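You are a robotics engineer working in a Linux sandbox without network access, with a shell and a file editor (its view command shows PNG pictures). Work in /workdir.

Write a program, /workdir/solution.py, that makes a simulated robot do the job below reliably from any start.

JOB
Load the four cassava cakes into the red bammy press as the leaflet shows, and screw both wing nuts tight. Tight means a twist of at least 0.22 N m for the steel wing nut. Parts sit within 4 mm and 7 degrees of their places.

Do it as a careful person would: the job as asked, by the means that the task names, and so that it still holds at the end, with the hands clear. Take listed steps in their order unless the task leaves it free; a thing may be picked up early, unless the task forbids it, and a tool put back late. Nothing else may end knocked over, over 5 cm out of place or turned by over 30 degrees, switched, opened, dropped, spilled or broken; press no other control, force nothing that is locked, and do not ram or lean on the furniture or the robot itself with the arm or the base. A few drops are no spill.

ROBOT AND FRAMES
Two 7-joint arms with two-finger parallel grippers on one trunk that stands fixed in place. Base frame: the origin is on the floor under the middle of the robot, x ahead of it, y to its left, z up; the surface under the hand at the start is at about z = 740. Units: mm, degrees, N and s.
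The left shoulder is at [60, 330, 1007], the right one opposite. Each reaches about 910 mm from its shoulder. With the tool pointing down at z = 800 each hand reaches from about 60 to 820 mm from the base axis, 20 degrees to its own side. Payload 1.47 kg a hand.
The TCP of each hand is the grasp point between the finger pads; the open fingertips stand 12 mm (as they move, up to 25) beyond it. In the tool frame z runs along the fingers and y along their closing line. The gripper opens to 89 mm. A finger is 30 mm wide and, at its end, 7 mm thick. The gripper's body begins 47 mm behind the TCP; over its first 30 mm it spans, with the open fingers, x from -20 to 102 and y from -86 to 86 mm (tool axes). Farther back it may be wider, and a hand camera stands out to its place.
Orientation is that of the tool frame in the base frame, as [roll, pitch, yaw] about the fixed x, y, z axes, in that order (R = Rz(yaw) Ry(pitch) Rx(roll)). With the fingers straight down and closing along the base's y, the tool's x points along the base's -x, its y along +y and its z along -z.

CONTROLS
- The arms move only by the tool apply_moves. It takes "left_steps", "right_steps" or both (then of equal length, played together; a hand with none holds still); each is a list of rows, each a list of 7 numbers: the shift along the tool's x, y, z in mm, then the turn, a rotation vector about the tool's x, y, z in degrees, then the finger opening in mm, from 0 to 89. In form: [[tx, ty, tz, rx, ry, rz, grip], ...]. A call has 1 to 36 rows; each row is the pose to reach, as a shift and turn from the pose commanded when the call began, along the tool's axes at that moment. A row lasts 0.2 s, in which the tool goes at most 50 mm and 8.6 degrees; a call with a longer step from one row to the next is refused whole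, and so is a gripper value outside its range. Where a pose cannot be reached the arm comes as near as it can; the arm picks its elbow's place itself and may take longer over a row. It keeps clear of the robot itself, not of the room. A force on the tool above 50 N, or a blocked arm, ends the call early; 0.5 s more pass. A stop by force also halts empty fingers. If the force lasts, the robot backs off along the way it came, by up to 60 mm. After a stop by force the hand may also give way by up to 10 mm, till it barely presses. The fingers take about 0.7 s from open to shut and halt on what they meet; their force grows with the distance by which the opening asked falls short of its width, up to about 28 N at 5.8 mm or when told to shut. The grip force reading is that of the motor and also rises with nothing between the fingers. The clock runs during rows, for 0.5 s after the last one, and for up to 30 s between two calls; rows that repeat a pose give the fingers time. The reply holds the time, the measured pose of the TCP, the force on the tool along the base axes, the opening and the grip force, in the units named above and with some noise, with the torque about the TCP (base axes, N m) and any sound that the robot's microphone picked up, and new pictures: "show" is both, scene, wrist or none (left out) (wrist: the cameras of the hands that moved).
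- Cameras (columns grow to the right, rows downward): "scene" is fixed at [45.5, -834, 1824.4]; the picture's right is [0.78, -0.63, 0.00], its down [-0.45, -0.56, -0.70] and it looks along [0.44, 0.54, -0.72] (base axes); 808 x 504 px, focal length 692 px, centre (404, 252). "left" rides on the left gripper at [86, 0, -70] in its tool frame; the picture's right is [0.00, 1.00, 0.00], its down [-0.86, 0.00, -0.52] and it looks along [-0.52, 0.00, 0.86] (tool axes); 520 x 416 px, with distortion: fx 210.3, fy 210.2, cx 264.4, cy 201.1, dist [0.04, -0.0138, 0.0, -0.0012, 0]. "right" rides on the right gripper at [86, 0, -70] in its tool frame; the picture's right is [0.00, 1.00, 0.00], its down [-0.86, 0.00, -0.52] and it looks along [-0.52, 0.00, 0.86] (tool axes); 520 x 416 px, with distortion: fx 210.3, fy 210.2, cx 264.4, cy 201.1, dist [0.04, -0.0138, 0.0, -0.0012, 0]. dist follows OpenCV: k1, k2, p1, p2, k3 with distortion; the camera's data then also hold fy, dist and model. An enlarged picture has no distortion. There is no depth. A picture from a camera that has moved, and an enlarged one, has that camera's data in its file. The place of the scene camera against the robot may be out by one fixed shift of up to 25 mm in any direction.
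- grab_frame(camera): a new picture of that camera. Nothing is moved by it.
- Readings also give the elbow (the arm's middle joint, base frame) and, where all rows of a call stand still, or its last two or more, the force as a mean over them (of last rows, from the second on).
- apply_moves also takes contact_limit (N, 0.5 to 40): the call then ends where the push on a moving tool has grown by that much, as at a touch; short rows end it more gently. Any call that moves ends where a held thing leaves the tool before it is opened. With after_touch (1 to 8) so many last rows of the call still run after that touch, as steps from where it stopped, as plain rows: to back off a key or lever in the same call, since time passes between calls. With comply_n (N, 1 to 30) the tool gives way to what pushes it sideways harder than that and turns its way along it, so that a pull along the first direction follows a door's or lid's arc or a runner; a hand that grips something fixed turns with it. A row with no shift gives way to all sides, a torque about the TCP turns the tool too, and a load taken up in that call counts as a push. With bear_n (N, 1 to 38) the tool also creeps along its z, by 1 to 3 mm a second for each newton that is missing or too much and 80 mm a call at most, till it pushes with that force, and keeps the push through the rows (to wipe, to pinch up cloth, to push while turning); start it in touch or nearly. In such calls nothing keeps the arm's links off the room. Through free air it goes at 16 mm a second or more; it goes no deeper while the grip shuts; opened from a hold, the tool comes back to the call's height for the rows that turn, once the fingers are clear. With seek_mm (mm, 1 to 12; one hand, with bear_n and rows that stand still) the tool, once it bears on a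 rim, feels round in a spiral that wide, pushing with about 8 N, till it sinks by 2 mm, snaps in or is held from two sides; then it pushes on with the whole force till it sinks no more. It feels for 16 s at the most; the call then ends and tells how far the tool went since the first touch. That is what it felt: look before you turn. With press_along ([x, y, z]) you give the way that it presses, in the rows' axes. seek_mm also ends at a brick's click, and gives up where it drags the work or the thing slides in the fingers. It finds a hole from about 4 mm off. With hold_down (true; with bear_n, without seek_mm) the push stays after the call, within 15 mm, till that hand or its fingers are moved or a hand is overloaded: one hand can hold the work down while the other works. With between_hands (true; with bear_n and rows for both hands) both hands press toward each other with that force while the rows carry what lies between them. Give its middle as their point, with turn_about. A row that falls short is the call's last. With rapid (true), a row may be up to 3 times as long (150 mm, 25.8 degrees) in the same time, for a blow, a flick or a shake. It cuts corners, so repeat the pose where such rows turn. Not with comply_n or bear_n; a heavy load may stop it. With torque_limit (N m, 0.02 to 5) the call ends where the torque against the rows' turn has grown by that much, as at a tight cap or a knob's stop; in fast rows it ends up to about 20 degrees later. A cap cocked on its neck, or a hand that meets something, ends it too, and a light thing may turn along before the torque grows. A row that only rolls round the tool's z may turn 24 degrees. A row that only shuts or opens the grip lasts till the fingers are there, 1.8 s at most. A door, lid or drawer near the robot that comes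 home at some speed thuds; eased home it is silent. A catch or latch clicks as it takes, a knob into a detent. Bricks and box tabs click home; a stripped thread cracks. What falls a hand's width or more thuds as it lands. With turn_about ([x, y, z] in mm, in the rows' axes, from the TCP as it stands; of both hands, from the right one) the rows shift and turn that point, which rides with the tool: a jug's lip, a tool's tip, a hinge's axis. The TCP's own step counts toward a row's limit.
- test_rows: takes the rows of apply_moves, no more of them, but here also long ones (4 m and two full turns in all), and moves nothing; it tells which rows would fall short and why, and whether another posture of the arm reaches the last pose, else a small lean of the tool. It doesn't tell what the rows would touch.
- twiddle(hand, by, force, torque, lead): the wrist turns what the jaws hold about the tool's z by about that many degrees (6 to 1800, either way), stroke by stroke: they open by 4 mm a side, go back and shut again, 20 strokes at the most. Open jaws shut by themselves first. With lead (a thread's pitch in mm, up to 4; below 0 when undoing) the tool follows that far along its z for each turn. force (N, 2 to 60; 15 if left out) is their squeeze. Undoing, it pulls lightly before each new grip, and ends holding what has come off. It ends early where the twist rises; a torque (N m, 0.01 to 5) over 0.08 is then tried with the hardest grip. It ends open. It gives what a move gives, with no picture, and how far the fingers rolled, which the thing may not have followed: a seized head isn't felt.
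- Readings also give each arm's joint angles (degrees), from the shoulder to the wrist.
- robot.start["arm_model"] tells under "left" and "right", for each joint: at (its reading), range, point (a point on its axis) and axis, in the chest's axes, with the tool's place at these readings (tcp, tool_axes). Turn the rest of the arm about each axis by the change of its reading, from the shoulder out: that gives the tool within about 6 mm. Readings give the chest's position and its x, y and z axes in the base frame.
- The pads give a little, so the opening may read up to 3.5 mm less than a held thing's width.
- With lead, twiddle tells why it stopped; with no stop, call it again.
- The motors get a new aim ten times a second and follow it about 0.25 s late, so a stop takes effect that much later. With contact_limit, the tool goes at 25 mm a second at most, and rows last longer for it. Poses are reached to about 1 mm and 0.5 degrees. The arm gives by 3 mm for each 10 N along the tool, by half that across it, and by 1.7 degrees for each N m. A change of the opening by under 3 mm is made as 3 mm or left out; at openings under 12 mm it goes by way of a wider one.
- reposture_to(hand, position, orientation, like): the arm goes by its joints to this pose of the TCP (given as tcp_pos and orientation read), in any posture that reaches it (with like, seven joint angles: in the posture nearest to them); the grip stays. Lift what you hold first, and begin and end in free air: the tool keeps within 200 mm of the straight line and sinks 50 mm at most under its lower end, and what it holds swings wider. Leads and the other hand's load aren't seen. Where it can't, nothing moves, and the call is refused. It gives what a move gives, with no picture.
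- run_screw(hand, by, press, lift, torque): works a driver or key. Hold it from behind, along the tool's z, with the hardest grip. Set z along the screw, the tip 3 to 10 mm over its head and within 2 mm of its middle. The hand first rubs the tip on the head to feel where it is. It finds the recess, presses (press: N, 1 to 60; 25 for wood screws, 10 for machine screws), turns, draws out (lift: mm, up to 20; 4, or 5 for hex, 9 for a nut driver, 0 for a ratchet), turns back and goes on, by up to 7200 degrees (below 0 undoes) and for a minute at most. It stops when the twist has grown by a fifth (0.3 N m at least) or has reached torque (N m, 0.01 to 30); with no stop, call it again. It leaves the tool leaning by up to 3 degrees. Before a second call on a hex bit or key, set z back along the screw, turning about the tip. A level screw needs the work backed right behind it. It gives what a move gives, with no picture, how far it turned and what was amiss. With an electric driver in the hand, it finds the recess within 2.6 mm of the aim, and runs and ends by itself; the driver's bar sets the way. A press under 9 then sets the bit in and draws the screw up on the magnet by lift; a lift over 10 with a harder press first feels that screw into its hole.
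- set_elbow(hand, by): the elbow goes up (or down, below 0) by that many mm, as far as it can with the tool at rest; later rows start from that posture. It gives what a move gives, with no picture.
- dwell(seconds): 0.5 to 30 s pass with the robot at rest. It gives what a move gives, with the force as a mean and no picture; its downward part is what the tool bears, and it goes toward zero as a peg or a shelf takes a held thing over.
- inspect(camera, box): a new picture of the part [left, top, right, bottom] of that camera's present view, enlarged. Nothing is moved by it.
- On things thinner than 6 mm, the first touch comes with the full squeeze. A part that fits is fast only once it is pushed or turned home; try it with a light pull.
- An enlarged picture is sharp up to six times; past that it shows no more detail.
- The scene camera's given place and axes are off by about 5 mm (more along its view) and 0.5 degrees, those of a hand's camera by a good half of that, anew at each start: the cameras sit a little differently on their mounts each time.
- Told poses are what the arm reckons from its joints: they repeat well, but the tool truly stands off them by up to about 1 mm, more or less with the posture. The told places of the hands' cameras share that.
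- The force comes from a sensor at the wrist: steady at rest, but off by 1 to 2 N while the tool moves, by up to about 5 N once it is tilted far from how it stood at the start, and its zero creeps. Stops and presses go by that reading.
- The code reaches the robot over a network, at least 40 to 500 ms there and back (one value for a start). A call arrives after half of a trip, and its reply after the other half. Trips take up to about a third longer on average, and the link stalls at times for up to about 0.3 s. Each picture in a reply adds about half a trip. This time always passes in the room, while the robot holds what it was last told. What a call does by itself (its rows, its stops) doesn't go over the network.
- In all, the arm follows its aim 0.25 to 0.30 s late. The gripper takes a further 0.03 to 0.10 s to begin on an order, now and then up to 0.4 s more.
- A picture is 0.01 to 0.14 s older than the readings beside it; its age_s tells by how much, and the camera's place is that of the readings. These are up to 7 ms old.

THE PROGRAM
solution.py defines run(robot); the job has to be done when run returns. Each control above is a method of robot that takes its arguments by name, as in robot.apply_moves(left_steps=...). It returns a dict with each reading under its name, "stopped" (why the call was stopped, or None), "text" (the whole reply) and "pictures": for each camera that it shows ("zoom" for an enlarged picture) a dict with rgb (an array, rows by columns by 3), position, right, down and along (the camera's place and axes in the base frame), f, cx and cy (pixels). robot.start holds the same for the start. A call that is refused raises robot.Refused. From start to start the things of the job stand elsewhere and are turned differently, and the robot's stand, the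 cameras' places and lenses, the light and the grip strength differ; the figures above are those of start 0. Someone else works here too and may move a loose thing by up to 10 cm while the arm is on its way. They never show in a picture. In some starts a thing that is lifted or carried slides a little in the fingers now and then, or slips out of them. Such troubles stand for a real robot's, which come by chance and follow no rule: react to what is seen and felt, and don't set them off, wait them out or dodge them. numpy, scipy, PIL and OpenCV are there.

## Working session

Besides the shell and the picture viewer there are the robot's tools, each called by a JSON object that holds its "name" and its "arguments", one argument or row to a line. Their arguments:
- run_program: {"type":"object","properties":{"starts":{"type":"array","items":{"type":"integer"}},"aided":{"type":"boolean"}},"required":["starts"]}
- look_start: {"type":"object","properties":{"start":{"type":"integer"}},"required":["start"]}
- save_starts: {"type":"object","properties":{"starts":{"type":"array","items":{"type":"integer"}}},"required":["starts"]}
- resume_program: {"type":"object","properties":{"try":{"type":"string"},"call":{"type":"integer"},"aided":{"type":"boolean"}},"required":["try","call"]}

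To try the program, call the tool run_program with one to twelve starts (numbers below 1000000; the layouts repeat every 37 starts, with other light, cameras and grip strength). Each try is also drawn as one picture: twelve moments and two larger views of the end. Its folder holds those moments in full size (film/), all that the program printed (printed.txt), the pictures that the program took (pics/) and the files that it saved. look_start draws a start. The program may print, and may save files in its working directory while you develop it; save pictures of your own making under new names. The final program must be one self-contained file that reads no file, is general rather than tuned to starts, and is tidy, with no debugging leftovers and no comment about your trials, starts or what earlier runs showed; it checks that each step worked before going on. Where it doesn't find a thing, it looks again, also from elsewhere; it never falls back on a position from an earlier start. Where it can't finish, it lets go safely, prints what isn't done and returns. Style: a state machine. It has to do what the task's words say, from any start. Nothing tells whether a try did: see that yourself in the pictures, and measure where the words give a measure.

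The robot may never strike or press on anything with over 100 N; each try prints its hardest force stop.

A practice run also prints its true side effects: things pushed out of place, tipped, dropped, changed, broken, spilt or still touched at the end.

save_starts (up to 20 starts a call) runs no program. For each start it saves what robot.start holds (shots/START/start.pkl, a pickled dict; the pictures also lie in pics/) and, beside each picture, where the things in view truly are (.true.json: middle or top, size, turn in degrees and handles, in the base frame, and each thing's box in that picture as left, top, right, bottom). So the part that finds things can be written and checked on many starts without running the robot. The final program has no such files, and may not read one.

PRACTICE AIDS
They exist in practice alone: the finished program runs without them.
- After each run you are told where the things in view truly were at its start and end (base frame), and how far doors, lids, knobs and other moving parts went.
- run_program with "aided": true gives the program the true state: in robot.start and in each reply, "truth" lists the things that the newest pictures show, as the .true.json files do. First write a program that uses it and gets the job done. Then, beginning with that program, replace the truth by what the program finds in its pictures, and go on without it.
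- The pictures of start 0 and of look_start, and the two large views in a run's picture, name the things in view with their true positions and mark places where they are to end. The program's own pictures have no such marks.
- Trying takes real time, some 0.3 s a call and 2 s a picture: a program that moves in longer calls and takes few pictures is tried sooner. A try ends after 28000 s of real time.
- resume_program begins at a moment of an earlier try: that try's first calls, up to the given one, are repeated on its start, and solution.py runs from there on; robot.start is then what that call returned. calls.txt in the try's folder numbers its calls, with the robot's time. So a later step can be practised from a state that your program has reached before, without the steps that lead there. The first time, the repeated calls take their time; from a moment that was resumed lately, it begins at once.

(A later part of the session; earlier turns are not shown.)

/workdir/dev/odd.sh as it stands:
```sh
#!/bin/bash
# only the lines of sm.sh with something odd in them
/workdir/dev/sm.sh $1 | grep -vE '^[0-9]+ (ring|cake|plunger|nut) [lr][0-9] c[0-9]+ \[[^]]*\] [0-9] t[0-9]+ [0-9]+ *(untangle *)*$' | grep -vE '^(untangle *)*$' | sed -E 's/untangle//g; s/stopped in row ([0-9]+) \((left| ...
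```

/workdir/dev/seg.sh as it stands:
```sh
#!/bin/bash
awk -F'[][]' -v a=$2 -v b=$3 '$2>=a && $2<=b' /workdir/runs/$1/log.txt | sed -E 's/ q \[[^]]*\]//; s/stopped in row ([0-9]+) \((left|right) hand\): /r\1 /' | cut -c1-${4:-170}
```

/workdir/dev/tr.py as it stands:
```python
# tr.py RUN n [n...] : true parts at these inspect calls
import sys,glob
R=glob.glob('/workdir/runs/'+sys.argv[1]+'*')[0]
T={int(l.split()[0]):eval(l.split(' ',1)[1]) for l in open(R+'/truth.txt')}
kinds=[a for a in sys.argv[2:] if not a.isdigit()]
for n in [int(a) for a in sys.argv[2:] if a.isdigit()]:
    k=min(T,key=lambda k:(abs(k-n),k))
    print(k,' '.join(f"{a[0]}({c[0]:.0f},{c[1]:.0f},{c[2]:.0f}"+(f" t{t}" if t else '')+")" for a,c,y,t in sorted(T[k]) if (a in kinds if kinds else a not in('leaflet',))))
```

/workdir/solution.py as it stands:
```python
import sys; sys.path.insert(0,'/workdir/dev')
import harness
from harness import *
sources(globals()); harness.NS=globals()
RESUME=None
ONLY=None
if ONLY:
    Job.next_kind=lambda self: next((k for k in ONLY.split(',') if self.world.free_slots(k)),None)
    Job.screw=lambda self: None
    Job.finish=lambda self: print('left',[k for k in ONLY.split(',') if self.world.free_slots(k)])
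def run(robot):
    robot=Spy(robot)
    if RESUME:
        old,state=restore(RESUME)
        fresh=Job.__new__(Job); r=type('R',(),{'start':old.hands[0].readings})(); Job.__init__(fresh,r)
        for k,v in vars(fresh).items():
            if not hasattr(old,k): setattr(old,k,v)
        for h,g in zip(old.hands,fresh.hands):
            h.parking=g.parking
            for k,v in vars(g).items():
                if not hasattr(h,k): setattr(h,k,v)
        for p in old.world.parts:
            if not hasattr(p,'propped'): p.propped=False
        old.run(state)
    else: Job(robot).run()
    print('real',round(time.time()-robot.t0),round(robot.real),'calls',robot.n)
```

```bash
cd /workdir; dev/odd.sh 042 | cut -c1-420
```

```text
== /workdir/runs/042_start427
36 missing [] 
36 ring r1 c13 [638 13 758 ] 0 t0 0 tgt@44:0.94,[0.5, -2.4, -0.2] 
49 ring r0 c19 [639 149 758 ] 0 t20 20 tgt@56:0.84,[0.6, -2.5, -0.2] 
81 ring r3 c28 [766 23 758 ] 0 t20 20 tgt@90:0.96,[0.7, -2.1, 0.0] 
130 cake r2 c16 [624 -635 755 ] 0 t0 0 tgt@140:0.82,[0.8, -2.3, 0.4] 
216 bar r0 c23 [452 -243 749 ] 0 t0 0 @218 stud 0.63 30 [ 0.03 -3.12 -0. ]; @219 stud 1.0 46 [ 0.33 -4.88 -0. ]; @230 wiggled: off [ 0.32 0.64 -2.22]; 
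233 nut rN c41 [528 -22 748] 90 t5 58 held@241:0.89,[0, 1, 1],26.4 
246 nut r1 c4 [542 51 751 ] 0 t0 0 sought:@259[0.2, 0.5, 0.7] 
263 nut rN c36 [451 -378 748] 86 t0 58 held@271:0.89,[0, 1, 1],32.3 
276 nut r0 c4 [485 -372 751 ] 0 t0 0 sought:@290[-0.2, 1.2, -1.6] turn@321:814/809F turn@363:1502/1497F turn@396:1083/1078F turn@425:931/931T turn@436:24/1106T REVIEW@438
== /workdir/runs/042_start465
37 missing [] 
37 ring l2 c14 [548 229 758 ] 0 t0 0 pick@39:[-3, 1, 0] 
50 ring l1 c15 [660 203 758 ] 0 t5 5 pick@53:[-4, 2, 0] 
82 ring l0 c18 [679 332 758 ] 0 t10 10 pick@85:[-4, 1, 0] 
211 plunger l2 c29 [697 100 760 ] 0 t5 5 held@218:0.8,[0, 1, 3],0.8 
225 bar l0 c24 [393 26 749 ] 0 t0 0 @228 stud 1.0 20 [-0.22 -0.11 0. ]; @229 stud 0.9 69 [-0.25 0.53 -0. ]; @241 wiggled: off [ 0.13 -0.49 -1.99]; 
262 nut lN c77 [623 285 748] 91 t10 58 held@270:0.86,[-2, 0, 1],28.4 
275 nut l1 c4 [633 263 751 ] 0 t0 0 turn@317:991/996F turn@349:978/972F turn@381:1100/1095F turn@415:1038/1033F turn@430:162/474T turn@440:41/1281T REVIEW@442 slot@445:bar0,0.7
== /workdir/runs/042_start503
34 missing [] 
110 cake r0 c16 [674 -594 755 ] 0 t0 0 @121 TROUBLE the fingers missed the cake; SEARCH@123 tgt@125:0.0,[0.0, 0.0, 0.0] slot@125:cake0,0.0 tgt@125:0.0,[0.0, 0.0, 0.0] slot@125:cake1,0.0 tgt@125:0.0,[0.0, 0.0, 0.0] slot@125:cake2,0.0 
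125 missing [] 
236 bar r0 c24 [413 -334 749 ] 0 t0 0 @238 stud 1.0 20 [0.15 1.38 0. ]; @239 stud 0.91 70 [ 0.43 2.73 -0. ]; @253 wiggled: off [ 0.78 0.28 -1.92]; slot@256:bar0,0.73 
256 nut r0 c10 [719 -472 751 ] 0 t0 0 sought:@269[-0.5, 0.5, -1.3] 
272 nut lN c42 [554 146 748] 89 t5 58 held@280:0.89,[-1, 1, 0],26.3 
285 nut r1 c7 [565 131 751 ] 0 t0 0 turn@328:1029/1023F turn@363:1217/1211F turn@389:787/782F turn@415:793/787F turn@432:327/395T turn@446:221/999T turn@455:23/668T REVIEW@457
== /workdir/runs/042_start541
36 missing [] 
80 ring lN c19 [769 111 758 ] 0 t10 10 @87 TROUBLE LEFT r7; SEARCH@89 slot@91:ring3,0.0 
91 missing [] 
91 ring r3 c36 [766 21 782 ] 3 t30 27 pick@94:[0, 0, 0]False SEARCH@94 slot@96:ring3,0.0 
96 missing [] 
96 ring r3 c36 [765 15 764] 16 t38 22 
182 plunger r3 c19 [747 -398 760 ] 0 t10 10 lowered:@195[0.2, 0.8, 13.2] sought:@196[0.2, 1.5, -2.5] 
245 bar r0 c20 [409 -268 749 ] 0 t0 0 @248 stud 1.0 20 [-0.35 1.26 0. ]; @249 stud 0.93 71 [-0.27 0.4 -0. ]; held@257:0.83,[1, 0, 5],2.1 @261 wiggled: off [ 0.07 -0.21 -1.9 ]; 
264 nut rN c36 [516 -77 749] 90 t5 58 held@271:0.9,[0, -1, 2],26.4 
290 nut rN c118 [529 -426 748] 91 t5 59 held@299:0.89,[0, 0, 1],29.2 
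304 nut r0 c3 [482 -401 751 ] 0 t0 0 turn@339:684/679F turn@375:1141/1139F turn@410:1079/1074F turn@443:1093/1088F turn@452:137/132F turn@464:155/540T turn@474:24/847T REVIEW@476
== /workdir/runs/042_start579
34 missing [] 
95 cake r3 c16 [630 -512 755 ] 0 t0 0 @103 TROUBLE LEFT r4; 
134 cake r2 c16 [638 -593 755 ] 0 t0 0 tgt@143:0.93,[2.1, -0.7, 0.4] 
228 bar r0 c21 [454 -236 749 ] 0 t0 0 @230 stud 1.0 20 [ 2.53 -0.09 0. ]; @231 stud 0.93 70 [ 2.42 0.31 -0. ]; @243 wiggled: off [ 0.67 0.31 -2.06]; 
246 nut r0 c5 [709 -428 751 ] 0 t0 0 sought:@257[0.2, 0.0, -1.3] 
260 nut lN c229 [748 73 748] 89 t38 39 held@273:0.43,[9, 5, 6],29.2 
277 nut lN c114 [621 92 748] 91 t5 59 held@284:0.83,[-1, 1, 0],30.1 
289 nut l1 c1 [596 84 751 ] 0 t0 0 tgt@297:0.87,[-2.5, -0.4, -0.0] turn@342:1223/1218F turn@372:1068/1063F turn@395:565/560F turn@421:915/910F turn@445:559/580T turn@454:29/1327T REVIEW@456
== /workdir/runs/042_start617
36 missing [] 
67 ring r1 c13 [489 183 758 ] 0 t0 0 tgt@76:0.82,[-2.3, -1.4, -0.2] 
84 ring r0 c19 [430 318 758 ] 0 t20 20 tgt@92:0.84,[-2.1, -1.8, 0.0] 
100 cake r2 c17 [657 -374 755 ] 0 t0 0 tgt@109:0.88,[-2.8, -1.7, 0.2] 
154 cake r3 c16 [685 -484 755 ] 0 t0 0 tgt@163:0.86,[-2.5, -1.0, 0.3] 
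210 plunger l2 c22 [718 21 760 ] 0 t10 10 tgt@220:0.91,[2.7, 1.5, 0.8] 
226 bar r0 c18 [491 -68 749 ] 0 t0 0 @229 stud 0.5 28 [-2.45 -2.11 0. ]; @230 stud 0.98 45 [-2.54 -3.78 -0. ]; @243 wiggled: off [-0.07 -0.4 -1.82]; 
246 nut r0 c6 [712 -263 751 ] 0 t0 0 sought:@256[-0.7, -0.1, -1.3] 
259 nut rN c134 [738 101 748] 91 t38 43 
261 nut lN c126 [735 100 749] 89 t5 58 held@269:0.84,[-2, -1, 1],36.1 
274 nut l1 c4 [635 191 751 ] 0 t0 0 tgt@282:0.69,[2.4, 2.4, -0.0] turn@315:1023/1018F turn@349:1199/1194F turn@386:1205/1200F turn@420:984/1027T turn@431:25/863T REVIEW@433 slot@437:bar0,0.71
== /workdir/runs/042_start655
36 missing [] 
220 bar r0 c20 [467 -245 749 ] 0 t0 0 @222 stud 1.0 20 [-1.26 0.31 0. ]; @223 stud 0.91 70 [-1.4 0.05 -0. ]; @237 wiggled: off [ 0.16 0.1 -1.99]; 
240 nut rN c143 [534 -477 748] 91 t5 31 held@248:0.84,[-1, 0, 1],120.8 
253 nut lN c41 [591 -37 748 ] 90 t5 58 held@266:0.86,[-1, 1, 1],26.0 
287 nut rN c120 [440 -492 749 ] 91 t5 59 held@299:0.34,[11, -4, 6],19.7 
303 nut r0 c4 [435 -472 751 ] 0 t0 0 held@311:0.85,[-2, 0, 5],0.9 turn@351:984/979F turn@388:1380/1375F turn@409:648/643F turn@426:395/390F turn@439:175/170F turn@461:485/479F turn@478:297/387T turn@488:25/1009T REVIEW@490
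== /workdir/runs/042_start693
35 missing [] 
35 ring l3 c15 [677 120 758 ] 0 t5 5 lowered:@48[0.2, -0.2, 6.8] sought:@49[-1.0, 1.7, 0.0] 
229 bar r0 c21 [437 -208 749 ] 0 t0 0 @231 stud 1.0 20 [-1.57 -0.07 0. ]; @232 stud 0.9 72 [-1.27 -0.1 -0. ]; @245 wiggled: off [-0.29 0.21 -2.17]; slot@248:bar0,0.64 
248 nut lN c49 [719 62 749] 91 t10 58 held@258:0.84,[-1, 1, 0],22.1 
280 nut rN c108 [473 -403 749] 87 t0 59 
282 nut rN c69 [472 -404 748] 91 t20 42 held@289:0.8,[-1, 0, 0],28.2 
294 nut r1 c0 [433 -512 751 ] 0 t0 0 turn@334:1003/997F turn@371:1187/1182F turn@401:904/899F turn@424:597/591F turn@439:108/103F turn@454:227/376T turn@471:360/1253T turn@481:24/967T REVIEW@483
== /workdir/runs/042_start731
36 missing [] 
70 ring r0 c13 [424 64 758 ] 0 t0 0 tgt@80:0.97,[-3.2, 1.8, -0.1] 
88 ring r1 c13 [527 133 758 ] 0 t0 0 tgt@96:0.88,[-3.1, 1.9, -0.0] 
138 cake r2 c16 [643 -523 755 ] 0 t0 0 tgt@147:0.9,[-3.1, 1.0, 0.6] 
153 cake r3 c16 [563 -532 755 ] 0 t0 0 tgt@162:0.88,[-3.9, 2.1, 0.4] 
200 plunger r0 c19 [399 -282 760 ] 0 t10 10 lowered:@211[0.3, 0.3, 13.8] sought:@212[2.8, -0.6, -0.7] 
215 plunger l3 c20 [757 160 760 ] 0 t10 10 tgt@224:0.84,[3.8, -2.4, 0.4] 
229 bar r0 c20 [427 -145 749 ] 0 t0 0 @232 stud 0.41 34 [-1.84 1.86 -0. ]; pick@234:[0, 0, 0]False SEARCH@234 slot@236:bar0,0.14 
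236 missing [] 
236 bar r0 c20 [404 -126 749 ] 0 t0 0 @238 stud 0.41 32 [-1.92 1.92 -0. ]; held@245:0.8,[0, -1, 6],3.7 lowered:@247[0.9, 0.5, 26.0] sought:@248[-3.8, 1.5, 1.6] slot@251:bar0,0.74 
251 nut r0 c1 [701 -340 751 ] 0 t0 0 tgt@258:0.95,[-2.6, 1.4, -0.1] 
263 nut lN c48 [693 85 748] 92 t10 58 held@272:0.87,[-1, -1, 1],22.0 
277 nut l1 c4 [600 155 751 ] 0 t0 0 lowered:@289[0.6, 0.3, 1.6] sought:@290[-0.9, -0.1, -0.5] turn@324:1087/1082F turn@355:998/993T turn@364:35/442T turn@411:1559/1855T turn@421:24/2258T @435 TROUBLE stopped in row 10 (right hand): the force on the tool passed its limit at 55 N (the readings are from ; turn@444:26/1379T turn@455:24/822T REVIEW@457
== /workdir/runs/042_start769
36 missing [] 
36 ring l3 c14 [723 196 758 ] 0 t0 0 pick@38:[-3, -2, 0] 
49 ring l2 c13 [538 304 758 ] 0 t0 0 pick@52:[-3, -1, 0] 
222 bar r0 c18 [445 -80 749 ] 0 t0 0 @225 stud 1.0 28 [-0.28 0.2 0. ]; @226 stud 0.9 71 [-0.22 -1.25 -0. ]; @238 wiggled: off [ 0.02 -0.35 -1.85]; slot@241:bar0,0.74 
241 nut lN c71 [591 200 748] 89 t10 58 held@249:0.85,[-2, -1, 1],27.5 
270 nut rN c41 [399 -257 749 ] 90 t5 58 held@278:0.88,[0, 0, 1],26.5 
283 nut r0 c4 [416 -97 751 ] 0 t0 0 sought:@294[0.5, -0.7, -1.4] turn@324:871/866F turn@355:985/994F turn@381:854/863F turn@414:1140/1135F turn@431:487/481F turn@441:46/438T turn@451:24/712T REVIEW@453 slot@455:bar0,0.64
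== /workdir/runs/042_start807
34 missing [] 
67 ring r1 c13 [358 -10 758 ] 0 t0 0 held@74:0.95,[0, -1, 15],0.2 
132 cake r1 c16 [680 -559 755 ] 0 t0 0 tgt@148:0.89,[-2.1, 1.3, 0.5] 
180 plunger r2 c19 [743 -154 760 ] 0 t10 10 held@187:0.82,[0, 0, 4],1.2 
222 bar r0 c24 [478 -182 749 ] 0 t0 0 @225 stud 1.0 20 [ 0.92 0.15 -0. ]; @226 stud 0.91 70 [ 0.86 0.41 -0. ]; @239 wiggled: off [-0.47 -0.19 -1.91]; slot@242:bar0,0.69 
258 nut rN c46 [506 167 748] 90 t5 58 held@265:0.87,[0, 0, 1],27.6 
270 nut r0 c4 [447 87 751 ] 0 t0 0 turn@316:867/861F turn@353:1242/1236F turn@382:752/747F turn@412:1051/1046F turn@436:448/444F turn@445:79/238T turn@454:24/666T REVIEW@456
== /workdir/runs/042_start845
34 missing [] 
34 ring l3 c15 [596 259 758 ] 0 t5 5 pick@38:[-6, 1, 0] lowered:@48[-0.4, -0.8, 6.7] sought:@49[-0.3, -0.1, -0.1] 
52 ring l2 c20 [753 140 758 ] 0 t10 10 pick@55:[-5, 1, 0] 
68 ring r1 c13 [592 69 758 ] 0 t0 0 pick@72:[3, -3, 0] 
95 cake r3 c17 [548 -465 755 ] 0 t0 0 tgt@104:0.87,[0.3, -2.6, 0.3] 
149 cake r2 c16 [581 -572 755 ] 0 t0 0 tgt@160:0.88,[0.1, -2.2, 0.5] 
167 plunger r2 c20 [689 -227 760 ] 0 t5 5 pick@169:[-4, 0, 0] 
180 plunger r1 c19 [711 -334 760 ] 0 t5 5 pick@182:[-3, 1, 0] 
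196 plunger r0 c21 [712 6 760 ] 0 t20 20 lowered:@209[-0.6, -0.6, 13.3] sought:@210[2.2, -0.6, -3.5] 
229 bar r0 c19 [490 -142 749 ] 0 t0 0 @232 stud 0.94 32 [ 0.38 -1.82 0. ]; @233 stud 0.89 70 [ 0.19 -1.71 -0. ]; @247 wiggled: off [ 0.43 -0.13 -1.74]; 
264 nut lN c38 [535 160 748] 90 t5 58 held@273:0.85,[-2, 1, -1],26.0 
278 nut r1 c2 [539 150 751 ] 0 t0 0 turn@323:1126/1132F turn@364:1156/1150F turn@390:730/725F turn@415:825/820F turn@432:406/839T turn@446:236/823T turn@456:24/824T REVIEW@458
```

```bash
cd /workdir; grep -n "^    def \|^class " src/g_job.py; sed -n '/def screw/,/def review/p' src/g_job.py
```

```text
24:class Job:
27:    def __init__(self, robot):
36:    def run(self, state="survey"):
49:    def use(self, hand):
58:    def seat(self, part):
66:    def survey(self):
99:    def search(self):
130:    def next_kind(self):
133:    def choose(self):
146:    def fetch(self):
188:    def sight_studs(self):
207:    def carry(self):
214:    def fit_held(self):
233:    def holding(self):
238:    def measure_held(self):
249:    def measure_seat(self, view):
265:    def change_goal(self, to_slot):
271:    def set_in(self):
302:    def set_down(self):
318:    def let_go(self):
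325:    def release(self):
335:    def check(self):
352:    def nudge(self):
377:    def recover(self):
394:    def measure_nut(self, slot):
409:    def over_nut(self, nut):
414:    def turn_nut(self, slot, height, step, torque, way=1):
445:    def screw(self):
452:    def nut_heights(self):
455:    def tighten(self):
475:    def ease(self):
493:    def review(self):
501:    def finish(self):
    def screw(self):
        """Runs both nuts down until they are nearly on the bar, so that it stays level."""
        for slot in sorted(set(self.world.seated("nut")) - self.run_down, reverse=self.hand.side > 0):
            self.turn_nut(slot, BAR_TOP + 2.5, 22.5, 0.7 * TIGHT)
            self.run_down.add(slot)
        return "tighten"

    def nut_heights(self):
        return {slot: nut.pose.p[2] for slot, nut in self.world.seated("nut").items()}

    def tighten(self):
        """Tightens the nuts evenly and in turn, until neither gives any more and the bar is home."""
        heights = self.nut_heights()
        slot = max(set(heights) - self.tight, key=heights.get)
        even = np.clip(min(heights.values()) - 0.7, BAR_TOP - 4, BAR_TOP + 0.2)
        self.steps += 1
        turned = self.turn_nut(slot, BAR_TOP - 4 if self.tight else even, 5, self.torque)
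        if turned is None:
            self.tight = set()
            return "tighten"
        self.tight = {slot} | (self.tight if turned < BACKLASH + 25 else set())
        if len(self.tight) < len(heights):
            return "tighten"
        low, high = sorted(self.nut_heights().values())
        if high > BAR_TOP + 0.7 and self.torque < TIGHTEST:
            self.tight, self.torque = set(), TIGHTEST
            return "ease" if high - low > 2.5 else "tighten"
        self.tight = {slot for slot, height in self.nut_heights().items() if height < BAR_TOP + 3}
        return "review"

    def ease(self):
        """Slackens both nuts, and sways the end of the bar that hangs on its stud until it drops."""
        heights, press = self.nut_heights(), self.world.press
        for slot in sorted(heights, key=heights.get):
            self.turn_nut(slot, max(heights[slot] + 0.5, BAR_TOP + 2.5), 10, 2 * TIGHTEST, way=-1)
        height, _, width = HOLD["bar"]
        point = press((np.sign(STUDS[max(heights, key=heights.get)]) * 66, 0, FOOT["bar"] + height + 2 - TABLE))
        tool = grip_pose(point, heading(press.R[:, 0]), 0, FOOT["bar"] + 4, width)
        hand, tool = self.planner.upright_stance(tool, np.array([0.0, 180.0]), width + 14, self.world.seated("bar")[0])
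        self.use(hand)
        hand.travel(tool.raised(50), width + 14)
        if hand.lower(tool, 5, 3) < 2:
            hand.set_opening(width - 9, rows=3)
            hand.wiggle()
            hand.set_opening(width + 14)
        hand.go_straight(tool.raised(50), 12)
        return "tighten"

    def review(self):
```

```bash
cd /workdir; sed -n 1,24p src/g_job.py; sed -n 146,206p src/g_job.py; sed -n 271,351p src/g_job.py; sed -n 394,444p src/g_job.py; sed -n 493,530p src/g_job.py
```

```text
# ---------------------------------------------------------------- the job

# Places on the table over which the hands look, and the halves of the picture that they enlarge.
SURVEY = {"left": ((470, 260), (770, 220)), "right": ((480, -130), (780, -170), (720, -540), (460, -520))}
SURVEY_TWISTS = ((18.0, 25.0), (310.0, 320.0), (50.0, 65.0), (160.0, 180.0, 200.0))
TILES = ((10, 15, 270, 223), (250, 15, 510, 223))
ANY_TWIST = np.arange(40.0, 321.0, 20.0)

# Heights of a cake's top over where it should be: the range of a flat one, and the least of one on the rim.
CAKE_FLAT, CAKE_ON_RIM, NUDGES = (-4.5, 2.5), 28.0, 3
# How far over its seat a part's foot may stop and still be in.
SEATING = {"ring": 3.0, "cake": 3.5, "plunger": 5.0, "bar": 4.0, "nut": 1.8}
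# If it stops higher than this, the hand feels round for the hole.
FEELING = {**SEATING, "cake": np.inf, "nut": 0.6}
# A nut is turned by its hub; it may slip by the backlash before the pads meet its wings.
HUB, NUT_OPENING, BACKLASH = 18.0, 52.0, 24.0
BAR_TOP = FOOT["bar"] + 18
# The twist (N m) at which the nuts are left, and the most that is used to draw a high bar home.
TIGHT, TIGHTEST = 0.5, 0.8
# The job is given up after so many steps in which no part has gone in.
PATIENCE = 70


class Job:
    def fetch(self):
        """Looks at the part from close by, and takes it."""
        move, hand, part = self.move, self.move.hand, self.move.part
        self.focus, self.lost = part.middle, part.kind
        if is_round(part.kind, part.pose):
            part.pose = Pose(part.pose.p, about_z(heading(move.pick.R[:, 1]) - 90))
        self.planner.spoilt.append(move.pick)
        self.use(hand)
        if part.kind == "bar" and move.slot is not None:
            self.sight_studs()
        hand.travel(move.pick.raised(HOVER), move.opening)
        before, part.sharpness = part.pose, 0.0
        view = hand.look(part.middle, 180 if part.kind == "bar" else 95)
        self.world.observe(view)
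        draw(view, part.shape, part.pose)  #dev
        if part.last_view is not view:
            note("pick shift [0 0 0] False")  #dev
            self.world.parts = [other for other in self.world.parts if other is not part]
            return "search" if part.kind in self.world.missing() else "choose"
        change = turn_vector(part.pose.R @ before.R.T)
        pick = move.pick.turned(about_z(change[2]), self.focus).shifted(part.middle - self.focus)
        pick = pick.raised(np.clip(move.pick.p[2] - pick.p[2], -2, 2))
        around, above = hand.gaps(pick.p[None], pick.R[None], move.opening, part)
        note("pick shift", pick.p - move.pick.p, change.round(), "gap", round(around.min(), 1))  #dev
        if around.min() < 0 or above.min() < -0.5 or flat_norm(change) > 12 or abs(change[2]) > 15:
            return "choose"
        hand.go_straight(pick.raised(42))
        hand.settle(pick.raised(42), 0.7)
        if hand.lower(pick, 6, 4) > 2:
            raise Trouble(f"the fingers met something on their way to the {part.kind}")
        if part.kind == "cake":
            hand.pinch(move.width)
        else:
            hand.set_opening(move.width - 9, rows=3)
        self.world.parts.remove(part)
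        as_planned = hand.gripping and (part.kind == "cake" or -6 < hand.read("opening") - move.width < 3)
        if not as_planned and not (part.kind == "nut" and not part.upright and hand.snatch()):
            raise Trouble(f"the fingers missed the {part.kind}")
        across = hand.pose.R[:, 1]
        self.held = hand.pose.inverse() @ part.pose.shifted(across * dot(hand.pose.p - pick.p, across))
        return "carry"

    def sight_studs(self):
        """Measures the studs from where the hand is going to hold the bar, which will hide them."""
        hand, press, shifts = self.hand, self.world.press, []
        hand.travel(self.move.place.raised(50), 89)
        studs = sorted((press((x, 0, STUD_TOP - TABLE)) for x in STUDS), key=lambda stud: flat_distance(stud, hand.pose.p))
        for stud in studs:
            view = hand.look(stud - 25 * UP, 40)
            screens = self.world.screens(stud, but=[SHAPES["press"]])
            fit = view.locate(SHAPES["stud"], [Pose(stud)], 3, (3, 3, 0.01, 0.01, 0.01, 0.01), screens)
            note("stud", round(fit.quality, 2), fit.count, fit.pose.p - stud)  #dev
            draw(view, SHAPES["stud"], fit.pose, screens)  #dev
            if fit.quality < 0.5:
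                break
            shifts.append(fit.pose.p - stud)
        if shifts:
            along = studs[1] - studs[0]
            angle = wrap(heading(along + shifts[-1] - shifts[0]) - heading(along))
            self.world.fixtures["press"] = press.turned(about_z(angle), studs[0]).shifted(shifts[0] * (1, 1, 0))

    def set_in(self):
        """Lines the part up with its place by one picture of both, and lowers it gently."""
        hand, move, kind = self.hand, self.move, self.move.part.kind
        view, shifted = self.measure_held()
        if shifted or view is None:
            return self.change_goal(shifted)
        seat = self.measure_seat(view)
        if seat is None:
            self.world.parts = [part for part in self.world.parts if (part.kind, part.slot) != ("ring", move.slot)]
            return self.change_goal(False)
        held = stood_up(hand.pose @ self.held)
        yaw = wrap(2 * (heading(seat.R[:, 0]) - heading(held.R[:, 0]))) / 2 if kind == "bar" else 0.0
        place = Pose(seat.p, about_z(yaw) @ held.R) @ self.held.inverse()
        entry = place.raised(RIM[kind] + 3 - FOOT[kind])
        hand.go_straight(entry, 6)
        hand.settle(entry)
        lift = max(0.0, FINGER_FLOOR[kind] - lowest_finger(place, move.width))
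        force, step = (2.5, 0.7) if kind == "cake" else (4, 0.7 if kind == "nut" else 1.5)
        hand.lower(place.raised(lift or -2), force, step)
        note("lowered: off", hand.pose.p - place.raised(lift).p, "lift", round(lift, 1))  #dev
        if kind == "bar" and hand.pose.p[2] - place.p[2] < SEATING[kind]:
            hand.wiggle()
            hand.lower(place.raised(-2), force, step)
            note("wiggled: off", hand.pose.p - place.p)  #dev
        if hand.pose.p[2] - place.p[2] - lift > FEELING[kind]:
            hand.seek(4)
            note("sought: off", hand.pose.p - place.raised(lift).p)  #dev
        if hand.pose.p[2] - place.p[2] - lift > SEATING[kind]:
            raise Trouble(f"the {kind} does not go in")
        return "release"

    def set_down(self):
        """Puts the part on the table, to be taken again in a better way."""
        hand, move, part = self.hand, self.move, self.move.part
        view, shifted = self.measure_held()
        if shifted or view is None:
            return self.change_goal(False) if shifted else "let_go"
        held = move.place @ self.held
        floor = self.world.floor(held.p)
        height = min(held(part.shape.corners)[:, 2].min(), lowest_finger(move.place, move.width) - 1.5) - floor
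        hand.go_straight(move.place.raised(7 - height), 12)
        hand.lower(move.place.raised(-0.5 - height), 3, 1.0)
        held = hand.pose @ self.held
        pose = part.shape.resting(stood_up(held).R if held.lean < 42 else held.R, held(part.shape.middle), floor)
        self.world.parts.append(Part(part.kind, pose))
        return "release"

    def let_go(self):
        """Lowers a part that it cannot see, or can take nowhere, onto whatever is under it."""
        hand = self.hand
        self.move = self.move._replace(slot=None)
        hand.lower(hand.pose.raised(TABLE + 2 - lowest_finger(hand.pose, self.move.width)), 3, 3)
        return "release"

    def release(self):
        """Opens in two steps for a cake, and widely round a nut that sits loosely on its stud."""
        hand, move = self.hand, self.move
        self.focus = (hand.pose @ self.held)(move.part.shape.middle)
        for gap in {"cake": (2, 8), "nut": (8 if move.slot is None else 30,)}.get(move.part.kind, (8,)):
            hand.set_opening(move.width + gap)
        self.held, start = None, hand.pose
        hand.go(straight(start, start.raised(12), 4) + straight(start.raised(12), start.raised(60), 16))
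        return "check"

    def check(self):
        """Looks whether the part has stayed where it was let go."""
        kind, slot = self.move.part.kind, self.move.slot
        if slot is None:
            self.world.observe(self.hand.look(self.focus, 95))
            return "search" if kind in self.world.missing() else "choose"
        seat = self.world.slot_pose(kind, slot)
        view = self.hand.look(seat(SHAPES[kind].middle), 200 if kind == "bar" else 50)
        part = self.world.in_slot(view, kind, slot)
        if part:
            self.seat(part)
            return "choose"
        if kind == "cake" and self.world.filled(view, slot):
            self.wedged = slot
            return "nudge"
        return "search"

    def measure_nut(self, slot):
        """Finds how a nut is turned and how far down its stud it has come."""
        nut = self.world.seated("nut")[slot]
        view = self.hand.look(nut.middle, 40)
        poses = [Pose(nut.pose.p, about_z(angle)).raised(rise) for angle in range(0, 180, 4) for rise in (-4, -2, 0, 2, 4)]
        fit = view.locate(nut.shape, poses, 2, (1.5, 1.5, 3, 2, 2, 20))
        note("nut", slot, round(fit.quality, 2), fit.count, fit.pose.p, round(heading(fit.pose.R[:, 0])), "lean", round(fit.pose.lean, 1))  #dev
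        draw(view, nut.shape, fit.pose)  #dev
        if fit.quality < FAIR_FIT:
            self.world.parts.remove(nut)
            self.focus, self.lost = nut.middle, "nut"
            raise Trouble("the nut is not on its stud")
        nut.pose = stood_up(fit.pose)
        return nut.pose.p[2]

    def over_nut(self, nut):
        """The hand, and its pose, whose pads close on the nut's hub with the wings between them."""
        tool = Pose(nut.pose.p + (5 + fingertip(HUB)) * UP, tool_axes(heading(nut.pose.R[:, 0]), 0.0))
        return self.planner.upright_stance(tool, np.array([0.0, 180.0]), NUT_OPENING, nut)

    def turn_nut(self, slot, height, step, torque, way=1):
        """Screws a nut down (way 1) or up (-1) to this height by half turns; gives the angle if it gets tight before."""
        nut = self.world.seated("nut")[slot]
        hand, tool = self.over_nut(nut)
        self.use(hand)
        hand.travel(tool.raised(45), NUT_OPENING)
        wanted = way * (self.measure_nut(slot) - height) / THREAD_PITCH * 360
        tool = min((Pose(nut.pose.p + (5 + fingertip(HUB)) * UP, tool_axes(heading(nut.pose.R[:, 0]) + half, 0.0))
                    for half in (0, 180)), key=lambda pose: pose.gap(hand.pose)[1])
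        hand.go_straight(tool.raised(24), 10)
        hand.settle(tool.raised(24), 0.7)
        if hand.lower(tool, 5, 3) > 2:
            raise Trouble("the fingers met something on their way to the nut")
        turned, tight = 0.0, False
        while not tight and turned < wanted - 10:
            if turned:
                hand.roll(-180 * way, 22.5, torque)
                hand.settle(Pose(tool.p - way * THREAD_PITCH * turned / 360 * UP, hand.pose.R), 0.9)
            hand.set_opening(HUB - 9)
            if not -4 < hand.read("opening") - HUB < 8:
                raise Trouble("the fingers missed the nut")
            before = hand.twist
            tight = hand.roll(way * np.clip(100 + way * hand.side * (before - 180), 15, wanted - turned + 5), step, torque)
            turned += abs(hand.twist - before) + 0.1
            hand.set_opening(NUT_OPENING)
        note("turned", round(turned), "of", round(wanted), tight)  #dev
        nut.pose = nut.pose.raised(-way * THREAD_PITCH * turned / 360)
        hand.go_straight(hand.pose.raised(45), 10)
        self.measure_nut(slot)
        return turned if tight else None

    def review(self):
        """Draws back to where the hand's camera sees the whole press, and checks the bar."""
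        hand, middle = self.hands[0], self.world.slot_pose("bar", 0).p
        self.use(hand)
        hand.travel(hand.viewpoint(middle, 350, np.arange(230.0, 311, 20)) or hand.parking, 89)
        self.reviewed = self.world.in_slot(hand.look(middle, 200), "bar", 0) is not None
        return None

    def finish(self):
        """Tells what is not done, and in that case takes the hands out of the way."""
        undone = [f"{kind} {slot + 1} is not in its place" for kind in COUNT for slot in self.world.free_slots(kind)]
        undone += [f"nut {slot + 1} is not tight" for slot in range(COUNT["nut"]) if slot not in self.tight]
        if not undone:
            print("The press is loaded and both nuts are tight" + ("." if self.reviewed else "; the last look was unclear."))
            return
        print("Not done: " + "; ".join(undone) + ".")
        for hand in self.hands:
            try:
                if hand is self.hand and self.held is not None:
                    self.let_go()
                hand.set_opening(max(hand.asked, hand.read("opening") + 10))
                hand.park()
            except (Trouble, self.robot.Refused) as trouble:
                print(f"The {hand.name} arm stays where it is: {trouble}")


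def run(robot):
    Job(robot).run()
```

```bash
cd /workdir; dev/seg.sh 042_start731 229 252 200; echo ...; grep -E "^\[(3[2-9][0-9]|4[0-9][0-9])\] (#|==)" runs/042_start731/log.txt | cut -c1-160; python dev/tr.py 042_start731 251 290 324 355 364 411 421 435 444 455 bar nut 2>&1 | cut -c1-250
```

```text
[229] l inspect [189, 150, 339, 270]
[229] # target 0.95 176 [-0.2   1.52  0.37]
[229] # in slot plunger 3 0.95 126 [ 0.27 -0.32  0.29] lean 0.6
[229] == choose real 509
[229] # move bar right 0 20 [ 427.08 -145.17  749.  ] 0 tilt 0 0
[229] == fetch real 514
[230] l apply 24  t538 [561.4, 580.2, 1056.5] [179.8, -0.2, -63.4] F [0.3, 0.0, 0.5] op 30.0 29.7 0.2 
[231] r apply 20  t544 [595.4, -72.9, 898.7] [-179.9, 0.0, 90.0] F [0.4, -0.1, 0.2] op 89.0 88.8 0.2 
[232] r inspect [177, 14, 347, 150]
[232] # stud 0.41 34 [-1.84  1.86 -0.  ]
[233] r apply 10  t548 [375.1, -98.2, 835.7] [179.8, -0.1, 137.6] F [0.6, 0.0, 0.4] op 48.0 48.5 0.1 
[234] r inspect [42, 64, 482, 416]
[234] # pick shift [0 0 0] False
[234] == search real 524
[235] r apply 9  t552 [397.3, -103.5, 1054.9] [-179.8, 0.3, 126.8] F [0.3, -0.1, 0.1] op 89.0 88.4 0.0 
[236] r inspect [37, 0, 487, 360]
[236] # in slot bar 0 0.14 254 [ 0.1  -4.95  0.21] lean 0.1
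[236] # missing []
[236] == choose real 530
[236] # move bar right 0 20 [ 404.91 -126.63  749.  ] 0 tilt 0 0
[236] == fetch real 533
[237] r apply 10  t561 [594.8, -72.4, 898.5] [179.9, -0.2, 89.7] F [0.1, 0.2, -0.2] op 89.0 88.4 0.1 
[238] r inspect [177, 15, 347, 151]
[238] # stud 0.41 32 [-1.92  1.92 -0.  ]
[239] r apply 10  t565 [352.7, -80.9, 837.2] [179.9, 0.1, 138.1] F [0.3, 0.1, 0.1] op 48.0 48.5 0.0 
[240] r inspect [43, 64, 483, 416]
[240] # pick shift [-0.28  1.28  0.  ] [-0. -0. -0.] gap 12.0
[241] r apply 3  t567 [352.8, -78.2, 809.1] [-179.9, 0.0, 137.6] F [0.4, 0.0, 0.3] op 48.0 48.5 0.1 
[242] r apply 11 {'contact_limit': 6} t570 [352.7, -78.6, 767.0] [-179.8, 0.0, 138.1] F [0.4, -0.2, 0.2] op 48.0 48.5 0.0 
[243] r apply 3  t572 [352.6, -78.6, 767.2] [-179.9, 0.0, 138.0] F [-0.1, -0.3, 0.2] op 25.0 34.0 23.2 
[243] == carry real 544
[244] r apply 18  t577 [595.6, -72.7, 902.0] [-179.9, -0.2, 89.9] F [0.4, -0.5, -1.4] op 25.0 34.0 23.0 
[244] == set_in real 548
[245] r inspect [47, 0, 477, 344]
[245] # held 0.8 95 [ 0.16 -0.86  5.95] lean 3.7
[246] r apply 5  t580 [596.2, -71.1, 880.9] [180.0, 3.6, 90.1] F [0.7, -0.2, -1.4] op 25.0 34.0 22.7 
[247] r apply 22 {'contact_limit': 4} t582 [597.1, -70.5, 876.9] [-180.0, 3.4, 90.1] F [0.8, -0.3, 0.4] op 25.0 34.0 22.5 r7 the force on the tool changed by as much as was asked; the commanded pose n
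[247] # lowered: off [ 0.9   0.54 26.02] lift 0.0
[248] r apply 2 {'bear_n': 4.5, 'seek_mm': 4} t590 [592.4, -69.5, 852.5] [180.0, 5.6, 90.1] F [0.2, 0.2, 1.0] op 25.0 34.0 22.6 r2 it sank and bears again, or is held from two sides; the commanded pos
[248]     {'stopped': 'r2 it sank and bears again, or is held from two sides; the commanded pose is now the measured one', 'clock': 590.1, 'the right tool went since the first touch': [-3.6, 1.5, -24.
[248] # sought: off [-3.8   1.54  1.62]
[248] == release real 560
[249] r apply 1  t592 [592.4, -69.5, 852.4] [179.8, 5.6, 90.1] F [0.6, -0.2, 0.3] op 42.0 41.6 0.0 
[250] r apply 9  t594 [592.2, -69.5, 912.6] [179.8, 5.6, 90.1] F [0.6, 0.0, 0.2] op 42.0 41.6 0.1 
[250] == check real 563
[251] r inspect [15, 16, 515, 416]
[251] # in slot bar 0 0.74 194 [-3.24  0.32 -0.37] lean 0.3
[251] == choose real 564
[251] # move nut right 0 1 [ 701.44 -340.93  751.4 ] 0 tilt 0 0
[251] == fetch real 564
[252] r apply 20  t600 [701.9, -341.2, 837.3] [-179.8, -0.2, -5.8] F [0.4, -0.1, 0.0] op 53.5 53.5 0.0 
...
[324] # turned 1087 of 1082 False
[326] # nut 1 0.9 135 [594.76  10.95 842.51] 154 lean 0.2
[329] # nut 0 0.9 141 [ 592.11 -294.25  845.95] 90 lean 0.4
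[355] # turned 998 of 993 True
[357] # nut 0 0.89 135 [ 592.1  -294.02  843.11] 15 lean 0.3
[357] == tighten real 766
[359] # nut 0 0.85 141 [ 591.26 -294.12  841.73] 15 lean 0.4
[364] # turned 35 of 442 True
[366] # nut 0 0.88 136 [ 592.37 -293.83  842.83] 2 lean 0.2
[366] == tighten real 785
[369] # nut 1 0.92 146 [594.82  11.21 842.44] 154 lean 0.4
[411] # turned 1559 of 1855 True
[413] # nut 1 0.94 135 [594.82  11.63 838.46] 59 lean 0.9
[413] == tighten real 1040
[416] # nut 0 0.84 141 [ 592.14 -293.73  843.84] 2 lean 0.5
[421] # turned 24 of 2258 True
[423] # nut 0 0.87 135 [ 592.22 -294.06  843.54] 1 lean 0.1
[423] == ease real 1064
[425] # nut 1 0.85 141 [591.88  11.99 838.49] 60 lean 0.9
[435] # TROUBLE stopped in row 10 (right hand): the force on the tool passed its limit at 55 N (the readings are from after the stop); the commanded pose is now
[435] == recover real 1101
[437] == choose real 1105
[437] == screw real 1105
[437] == tighten real 1105
[439] # nut 0 0.9 151 [ 591.78 -293.9   842.58] 177 lean 0.3
[444] # turned 26 of 1379 True
[446] # nut 0 0.85 137 [ 591.86 -293.5   842.25] 174 lean 0.1
[446] == tighten real 1125
[448] # nut 1 0.92 144 [592.03  11.8  838.85] 110 lean 0.8
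[455] # turned 24 of 822 True
[457] # nut 1 0.88 138 [591.94  12.08 838.91] 110 lean 0.7
[457] == review real 1148
[459] # in slot bar 0 0.94 212 [-5.04  1.7  -0.58] lean 0.2
251 b(593,-143,834) n(695,86,749 t90) n(702,-340,751)
293 b(593,-143,834) n(593,-294,858) n(593,12,859)
326 b(593,-143,834) n(593,-294,858) n(593,12,855)
357 b(594,-142,834) n(593,-294,855) n(593,12,855)
366 b(594,-142,834) n(593,-294,855) n(593,12,855)
413 b(593,-141,832 t1) n(593,-294,855) n(593,12,851 t1)
423 b(593,-141,832 t1) n(593,-294,855) n(593,12,851 t1)
439 b(592,-141,832 t1) n(593,-294,855) n(593,12,851 t1)
446 b(592,-141,832 t1) n(593,-294,855) n(593,12,851 t1)
457 b(592,-141,832 t1) n(593,-294,855) n(593,12,851 t1)
```

```bash
cd /workdir; dev/seg.sh 042_start731 423 438 260; grep -n "def wiggle" -A22 src/*.py | cut -d- -f3- ; grep -n "def roll" -A22 src/*.py | cut -d- -f3-; grep -n "def settle" -A18 src/*.py | cut -d- -f3-; grep -n "def seek" -A14 src/*.py | cut -d- -f3-; sed -n 377,393p src/g_job.py; sed -n 66,98p src/g_job.py; ls runs/042_start731/dbg | sed -n 1,200p | tr '\n' ' '
```

```text
[423] r inspect [197, 158, 327, 262]
[423] # nut 0 0.87 135 [ 592.22 -294.06  843.54] 1 lean 0.1
[423] == ease real 1064
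[424] r apply 15  t1038 [595.2, 11.7, 914.0] [-179.8, -0.3, 59.2] F [0.3, -0.4, 0.0] op 52.0 52.1 0.1 
[425] r inspect [197, 158, 327, 262]
[425] # nut 1 0.85 141 [591.88  11.99 838.49] 60 lean 0.9
[426] r apply 4  t1041 [592.2, 11.2, 892.5] [-179.9, 0.2, 59.6] F [0.3, -0.4, -0.3] op 52.0 52.1 0.0 
[427] r apply 2  t1042 [592.2, 12.8, 892.6] [179.6, 0.1, 60.1] F [0.4, -0.5, 0.0] op 52.0 52.1 0.0 
[428] r apply 2  t1044 [591.7, 11.7, 893.3] [-179.9, 0.2, 60.1] F [0.5, -0.5, -0.3] op 52.0 52.5 0.0 
[429] r apply 9 {'contact_limit': 5} t1046 [591.9, 11.7, 868.2] [-179.8, -0.3, 59.6] F [0.3, -0.5, 0.0] op 52.0 52.1 0.0 
[430] r apply 1  t1048 [592.6, 11.6, 869.0] [180.0, -0.3, 59.6] F [1.5, -1.7, 0.9] op 9.0 18.2 20.5 
[431] r apply 8 {'torque_limit': 1.6} t1051 [593.9, 9.2, 867.6] [179.8, 0.1, 131.6] F [3.8, -3.4, -0.3] op 9.0 19.1 24.2 
[432] r apply 1  t1053 [594.1, 9.4, 867.6] [179.6, 0.1, 131.7] F [0.4, -0.5, -0.3] op 52.0 51.5 0.1 
[433] r apply 9 {'torque_limit': 1.6} t1056 [591.9, 11.8, 868.6] [-179.6, 0.1, -47.4] F [0.1, -0.5, -0.2] op 52.0 51.5 0.1 
[434] r apply 1  t1058 [592.4, 12.3, 868.4] [-179.7, 0.1, -48.1] F [1.9, 1.2, 0.4] op 9.0 17.5 22.1 
[435] r apply 19 {'torque_limit': 1.6} t1061 [610.2, 21.6, 872.9] [179.6, -4.0, 27.0] F [5.8, 3.0, -0.9] op 9.0 10.9 5.4 r10 the force on the tool passed its limit at 55 N (the readings are from after the stop); the commanded pose is now the m
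[435] # TROUBLE r10 the force on the tool passed its limit at 55 N (the readings are from after the stop); the commanded pose is now the measured one
[435] == recover real 1101
[436] r apply 1  t1063 [612.4, 21.6, 873.1] [179.8, -3.8, 27.0] F [0.3, -0.5, -0.1] op 22.9 22.8 0.1 
[437] r apply 7  t1066 [610.2, 21.4, 938.8] [179.5, -3.4, 27.0] F [0.5, -0.4, -0.2] op 22.9 22.8 0.1 
[437] == choose real 1105
[437] == screw real 1105
[437] == tighten real 1105
[438] r apply 13  t1070 [591.8, -294.0, 917.2] [-179.8, 0.3, 1.1] F [0.3, -0.4, 0.3] op 52.0 52.1 0.2 
src/e_hand.py:137:    def wiggle(self):
        """Bears down a little and sways what it holds, so that it slips off a ledge."""
        pose = self.pose.raised(-1)
        swayed = [pose.turned(about_z(angle), pose.p) for angle in (0.8, -0.8)]
        swayed += [pose.shifted(side * pose.R[:, 1]) for side in (1.3, -1.3)]
        self.follow([*(pose for pose in swayed for _ in range(3)), pose])

    def rub(self, pose, force):
        """Bears down with this force and twists the fingers to and fro."""
        angles = np.r_[8:48:8, 48:-48:-8, -48:1:8].astype(float)
        self.follow([pose.turned(about_z(angle), pose.p) for angle in angles], bear_n=force)

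    def roll(self, by, step, torque):
        """Turns the hand about its axis along the thread; tells whether this torque stopped it."""
        angles = np.linspace(0, by, min(36, int(abs(by) / step) + 1) + 1)[1:].tolist()
        steps = [[0.0, 0.0, max(0.0, angle) / 360 * THREAD_PITCH, 0.0, 0.0, angle, self.asked] for angle in angles]
        stopped = self.command("apply_moves", **{f"{self.name}_steps": steps}, torque_limit=torque)["stopped"]
        if stopped and "torque" not in stopped:
            raise Trouble(stopped)
        return bool(stopped)

    def set_opening(self, opening, rows=1):
        self.asked = float(np.clip(opening, 0, 89))
src/e_hand.py:149:    def roll(self, by, step, torque):
        """Turns the hand about its axis along the thread; tells whether this torque stopped it."""
        angles = np.linspace(0, by, min(36, int(abs(by) / step) + 1) + 1)[1:].tolist()
        steps = [[0.0, 0.0, max(0.0, angle) / 360 * THREAD_PITCH, 0.0, 0.0, angle, self.asked] for angle in angles]
        stopped = self.command("apply_moves", **{f"{self.name}_steps": steps}, torque_limit=torque)["stopped"]
        if stopped and "torque" not in stopped:
            raise Trouble(stopped)
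        return bool(stopped)

    def set_opening(self, opening, rows=1):
        self.asked = float(np.clip(opening, 0, 89))
        self.follow([self.pose] * rows)

    def pinch(self, width):
        """Shuts on something soft from close by, with about 2 N, and gives it time to settle."""
        for squeeze in (4.0, 5.5):
            for opening in (width + 3, width - squeeze, width - squeeze):
                self.set_opening(opening, rows=3)
            if self.read("gripper_force") > 0.9:
                return

    def snatch(self):
        """Shuts step by step on something that has turned between the fingers; tells whether it is held."""

src/f_plan.py:61:def roll_of(pose):
    """To which side a lying nut has rolled onto a wing; 0 if its wings are level."""
    return int(np.sign(pose.R[2, 0]) * (abs(pose.R[2, 0]) > 0.19))


def nut_holds(pose):
    """Where the fingers can close on a nut that lies on its side, by their angle to its wings."""
    found, corners = [], SHAPES["nut"].corners * (1, 0, 1)
    foot, rolled = pose(SHAPES["nut"].corners)[:, 2].min(), roll_of(pose)
    for angle, cost in NUT_HOLDS:
        # A wing tip that lies on the table gives a finger no hold; the slanted edge under it does.
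        cost += LAST_RESORT * (rolled != 0 and angle not in (-33 * rolled, 90))
        across = turn([0, angle, 0])[:, 0]
        span = corners @ across
        ends = np.array([corners[np.abs(span - end) < 0.3].mean(0) for end in (span.min(), span.max())])
        heights = pose(ends)[:, 2] - foot
        low = heights.min() < 7
        point = ends.mean(0) - pose.R[2] * (heights.mean() - max(4.2, heights.min()))
        found.append(Hold(cost, point, across, np.ptp(span), 0.2 if low else 1.5, 45,
                          (0, 5, -5) if abs(angle) < 45 else (0,), 2.5 if low else 0.9))
    return found


src/e_hand.py:121:    def settle(self, goal, tolerance=0.35):
        """Takes out what is left of the level distance to the goal."""
        for _ in range(3):
            if flat_distance(self.pose.p, goal.p) > tolerance:
                self.go([goal])

    def lower(self, goal, force, step=1.5):
        """Goes down gently until it is at the goal or meets this force; gives what is left."""
        self.follow(straight(self.pose, goal, step), contact_limit=force)
        return self.pose.p[2] - goal.p[2]

    def seek(self, width):
        """Bears down lightly and feels round in a spiral for the hole under what it holds."""
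        down = (-UP @ self.pose.R).tolist()
        self.follow([self.pose] * 2, bear_n=4.5, seek_mm=width, press_along=down)

    def wiggle(self):
        """Bears down a little and sways what it holds, so that it slips off a ledge."""
        pose = self.pose.raised(-1)
src/e_hand.py:132:    def seek(self, width):
        """Bears down lightly and feels round in a spiral for the hole under what it holds."""
        down = (-UP @ self.pose.R).tolist()
        self.follow([self.pose] * 2, bear_n=4.5, seek_mm=width, press_along=down)

    def wiggle(self):
        """Bears down a little and sways what it holds, so that it slips off a ledge."""
        pose = self.pose.raised(-1)
        swayed = [pose.turned(about_z(angle), pose.p) for angle in (0.8, -0.8)]
        swayed += [pose.shifted(side * pose.R[:, 1]) for side in (1.3, -1.3)]
        self.follow([*(pose for pose in swayed for _ in range(3)), pose])

    def rub(self, pose, force):
        """Bears down with this force and twists the fingers to and fro."""
        angles = np.r_[8:48:8, 48:-48:-8, -48:1:8].astype(float)
    def recover(self):
        """Draws back; tries again with a part that is still in the fingers, or else looks for it."""
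        hand = self.hand
        if self.holding():
            hand.follow(straight(hand.pose, hand.pose.raised(np.clip(940 - hand.pose.p[2], 1, 32)), 6))
            if self.misses > 4:
                return "let_go"
            return self.change_goal(False) if self.misses >= 2 else "carry"
        if self.held is not None:
            self.focus, self.held = (hand.pose @ self.held).p * (1, 1, 0) + PLATE_TOP * UP, None
        if hand.asked < 80:
            hand.set_opening(max(hand.asked, hand.read("opening")) + 12)
        hand.follow(straight(hand.pose, hand.pose.raised(np.clip(940 - hand.pose.p[2], 10, HOVER)), 10))
        return "search" if self.lost in self.world.missing() else "choose"

    # Screwing

    def survey(self):
        """Looks over the whole table, and measures the cameras on the press the first time."""
        views, twists = [], SURVEY_TWISTS[self.surveys % len(SURVEY_TWISTS)]
        self.steps += 12
        for hand in reversed(self.hands):
            self.use(hand)
            for point in SURVEY[hand.name]:
                pose = hand.viewpoint(np.array([*point, TABLE]), 420, twists, 10)
                if pose:
                    hand.travel(pose, 89)
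                    views += [(hand, hand.view(tile)) for tile in TILES]
        self.surveys += 1
        if not all(hand.calibrated for hand in self.hands):
            self.world.find_fixtures([view for _, view in views])
            if "press" not in self.world.fixtures:
                return "survey"
            self.world.find_bar([view for _, view in views])
            for hand in self.hands:
                if not hand.calibrated:
                    self.use(hand)
                    hand.calibrate(0.7 if any(other.calibrated for other in self.hands) else 8)
                    note("calibrated", hand.name, hand.calibrated, hand.correction, self.world.press.p)  #dev
        views = [view.correct(hand.correction) for hand, view in views]
        self.world.find_fixtures(views)
        self.world.find_bar(views)
        for view in views:
            self.world.observe(view)
        for view, kind in product(views, self.world.missing()):
            if kind != "bar":
                self.world.find_small_things(view, kind)
        note("missing", self.world.missing(), " ".join(f"{p.kind[0]}{p.middle[:2].round().astype(int)}{round(p.pose.lean)}" for p in self.world.loose()))  #dev
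        return "choose"

038.jpg 045.jpg 053.jpg 057.jpg 062.jpg 070.jpg 074.jpg 080.jpg 088.jpg 090.jpg 096.jpg 104.jpg 106.jpg 113.jpg 120.jpg 122.jpg 130.jpg 138.jpg 140.jpg 147.jpg 153.jpg 155.jpg 162.jpg 171.jpg 173.jpg 178.jpg 186.jpg 188.jpg 195.jpg 200.jpg 202.jpg 208.jpg 215.jpg 218.jpg 224.jpg 229.jpg 232.jpg 234.jpg 236.jpg 238.jpg 240.jpg 245.jpg 251.jpg 253.jpg 258.jpg 263.jpg 266.jpg 272.jpg 280.jpg 286.jpg 293.jpg 295.jpg 326.jpg 329.jpg 357.jpg 359.jpg 366.jpg 369.jpg 413.jpg 416.jpg 423.jpg 425.jpg 439.jpg 446.jpg 448.jpg 457.jpg 459.jpg 
```

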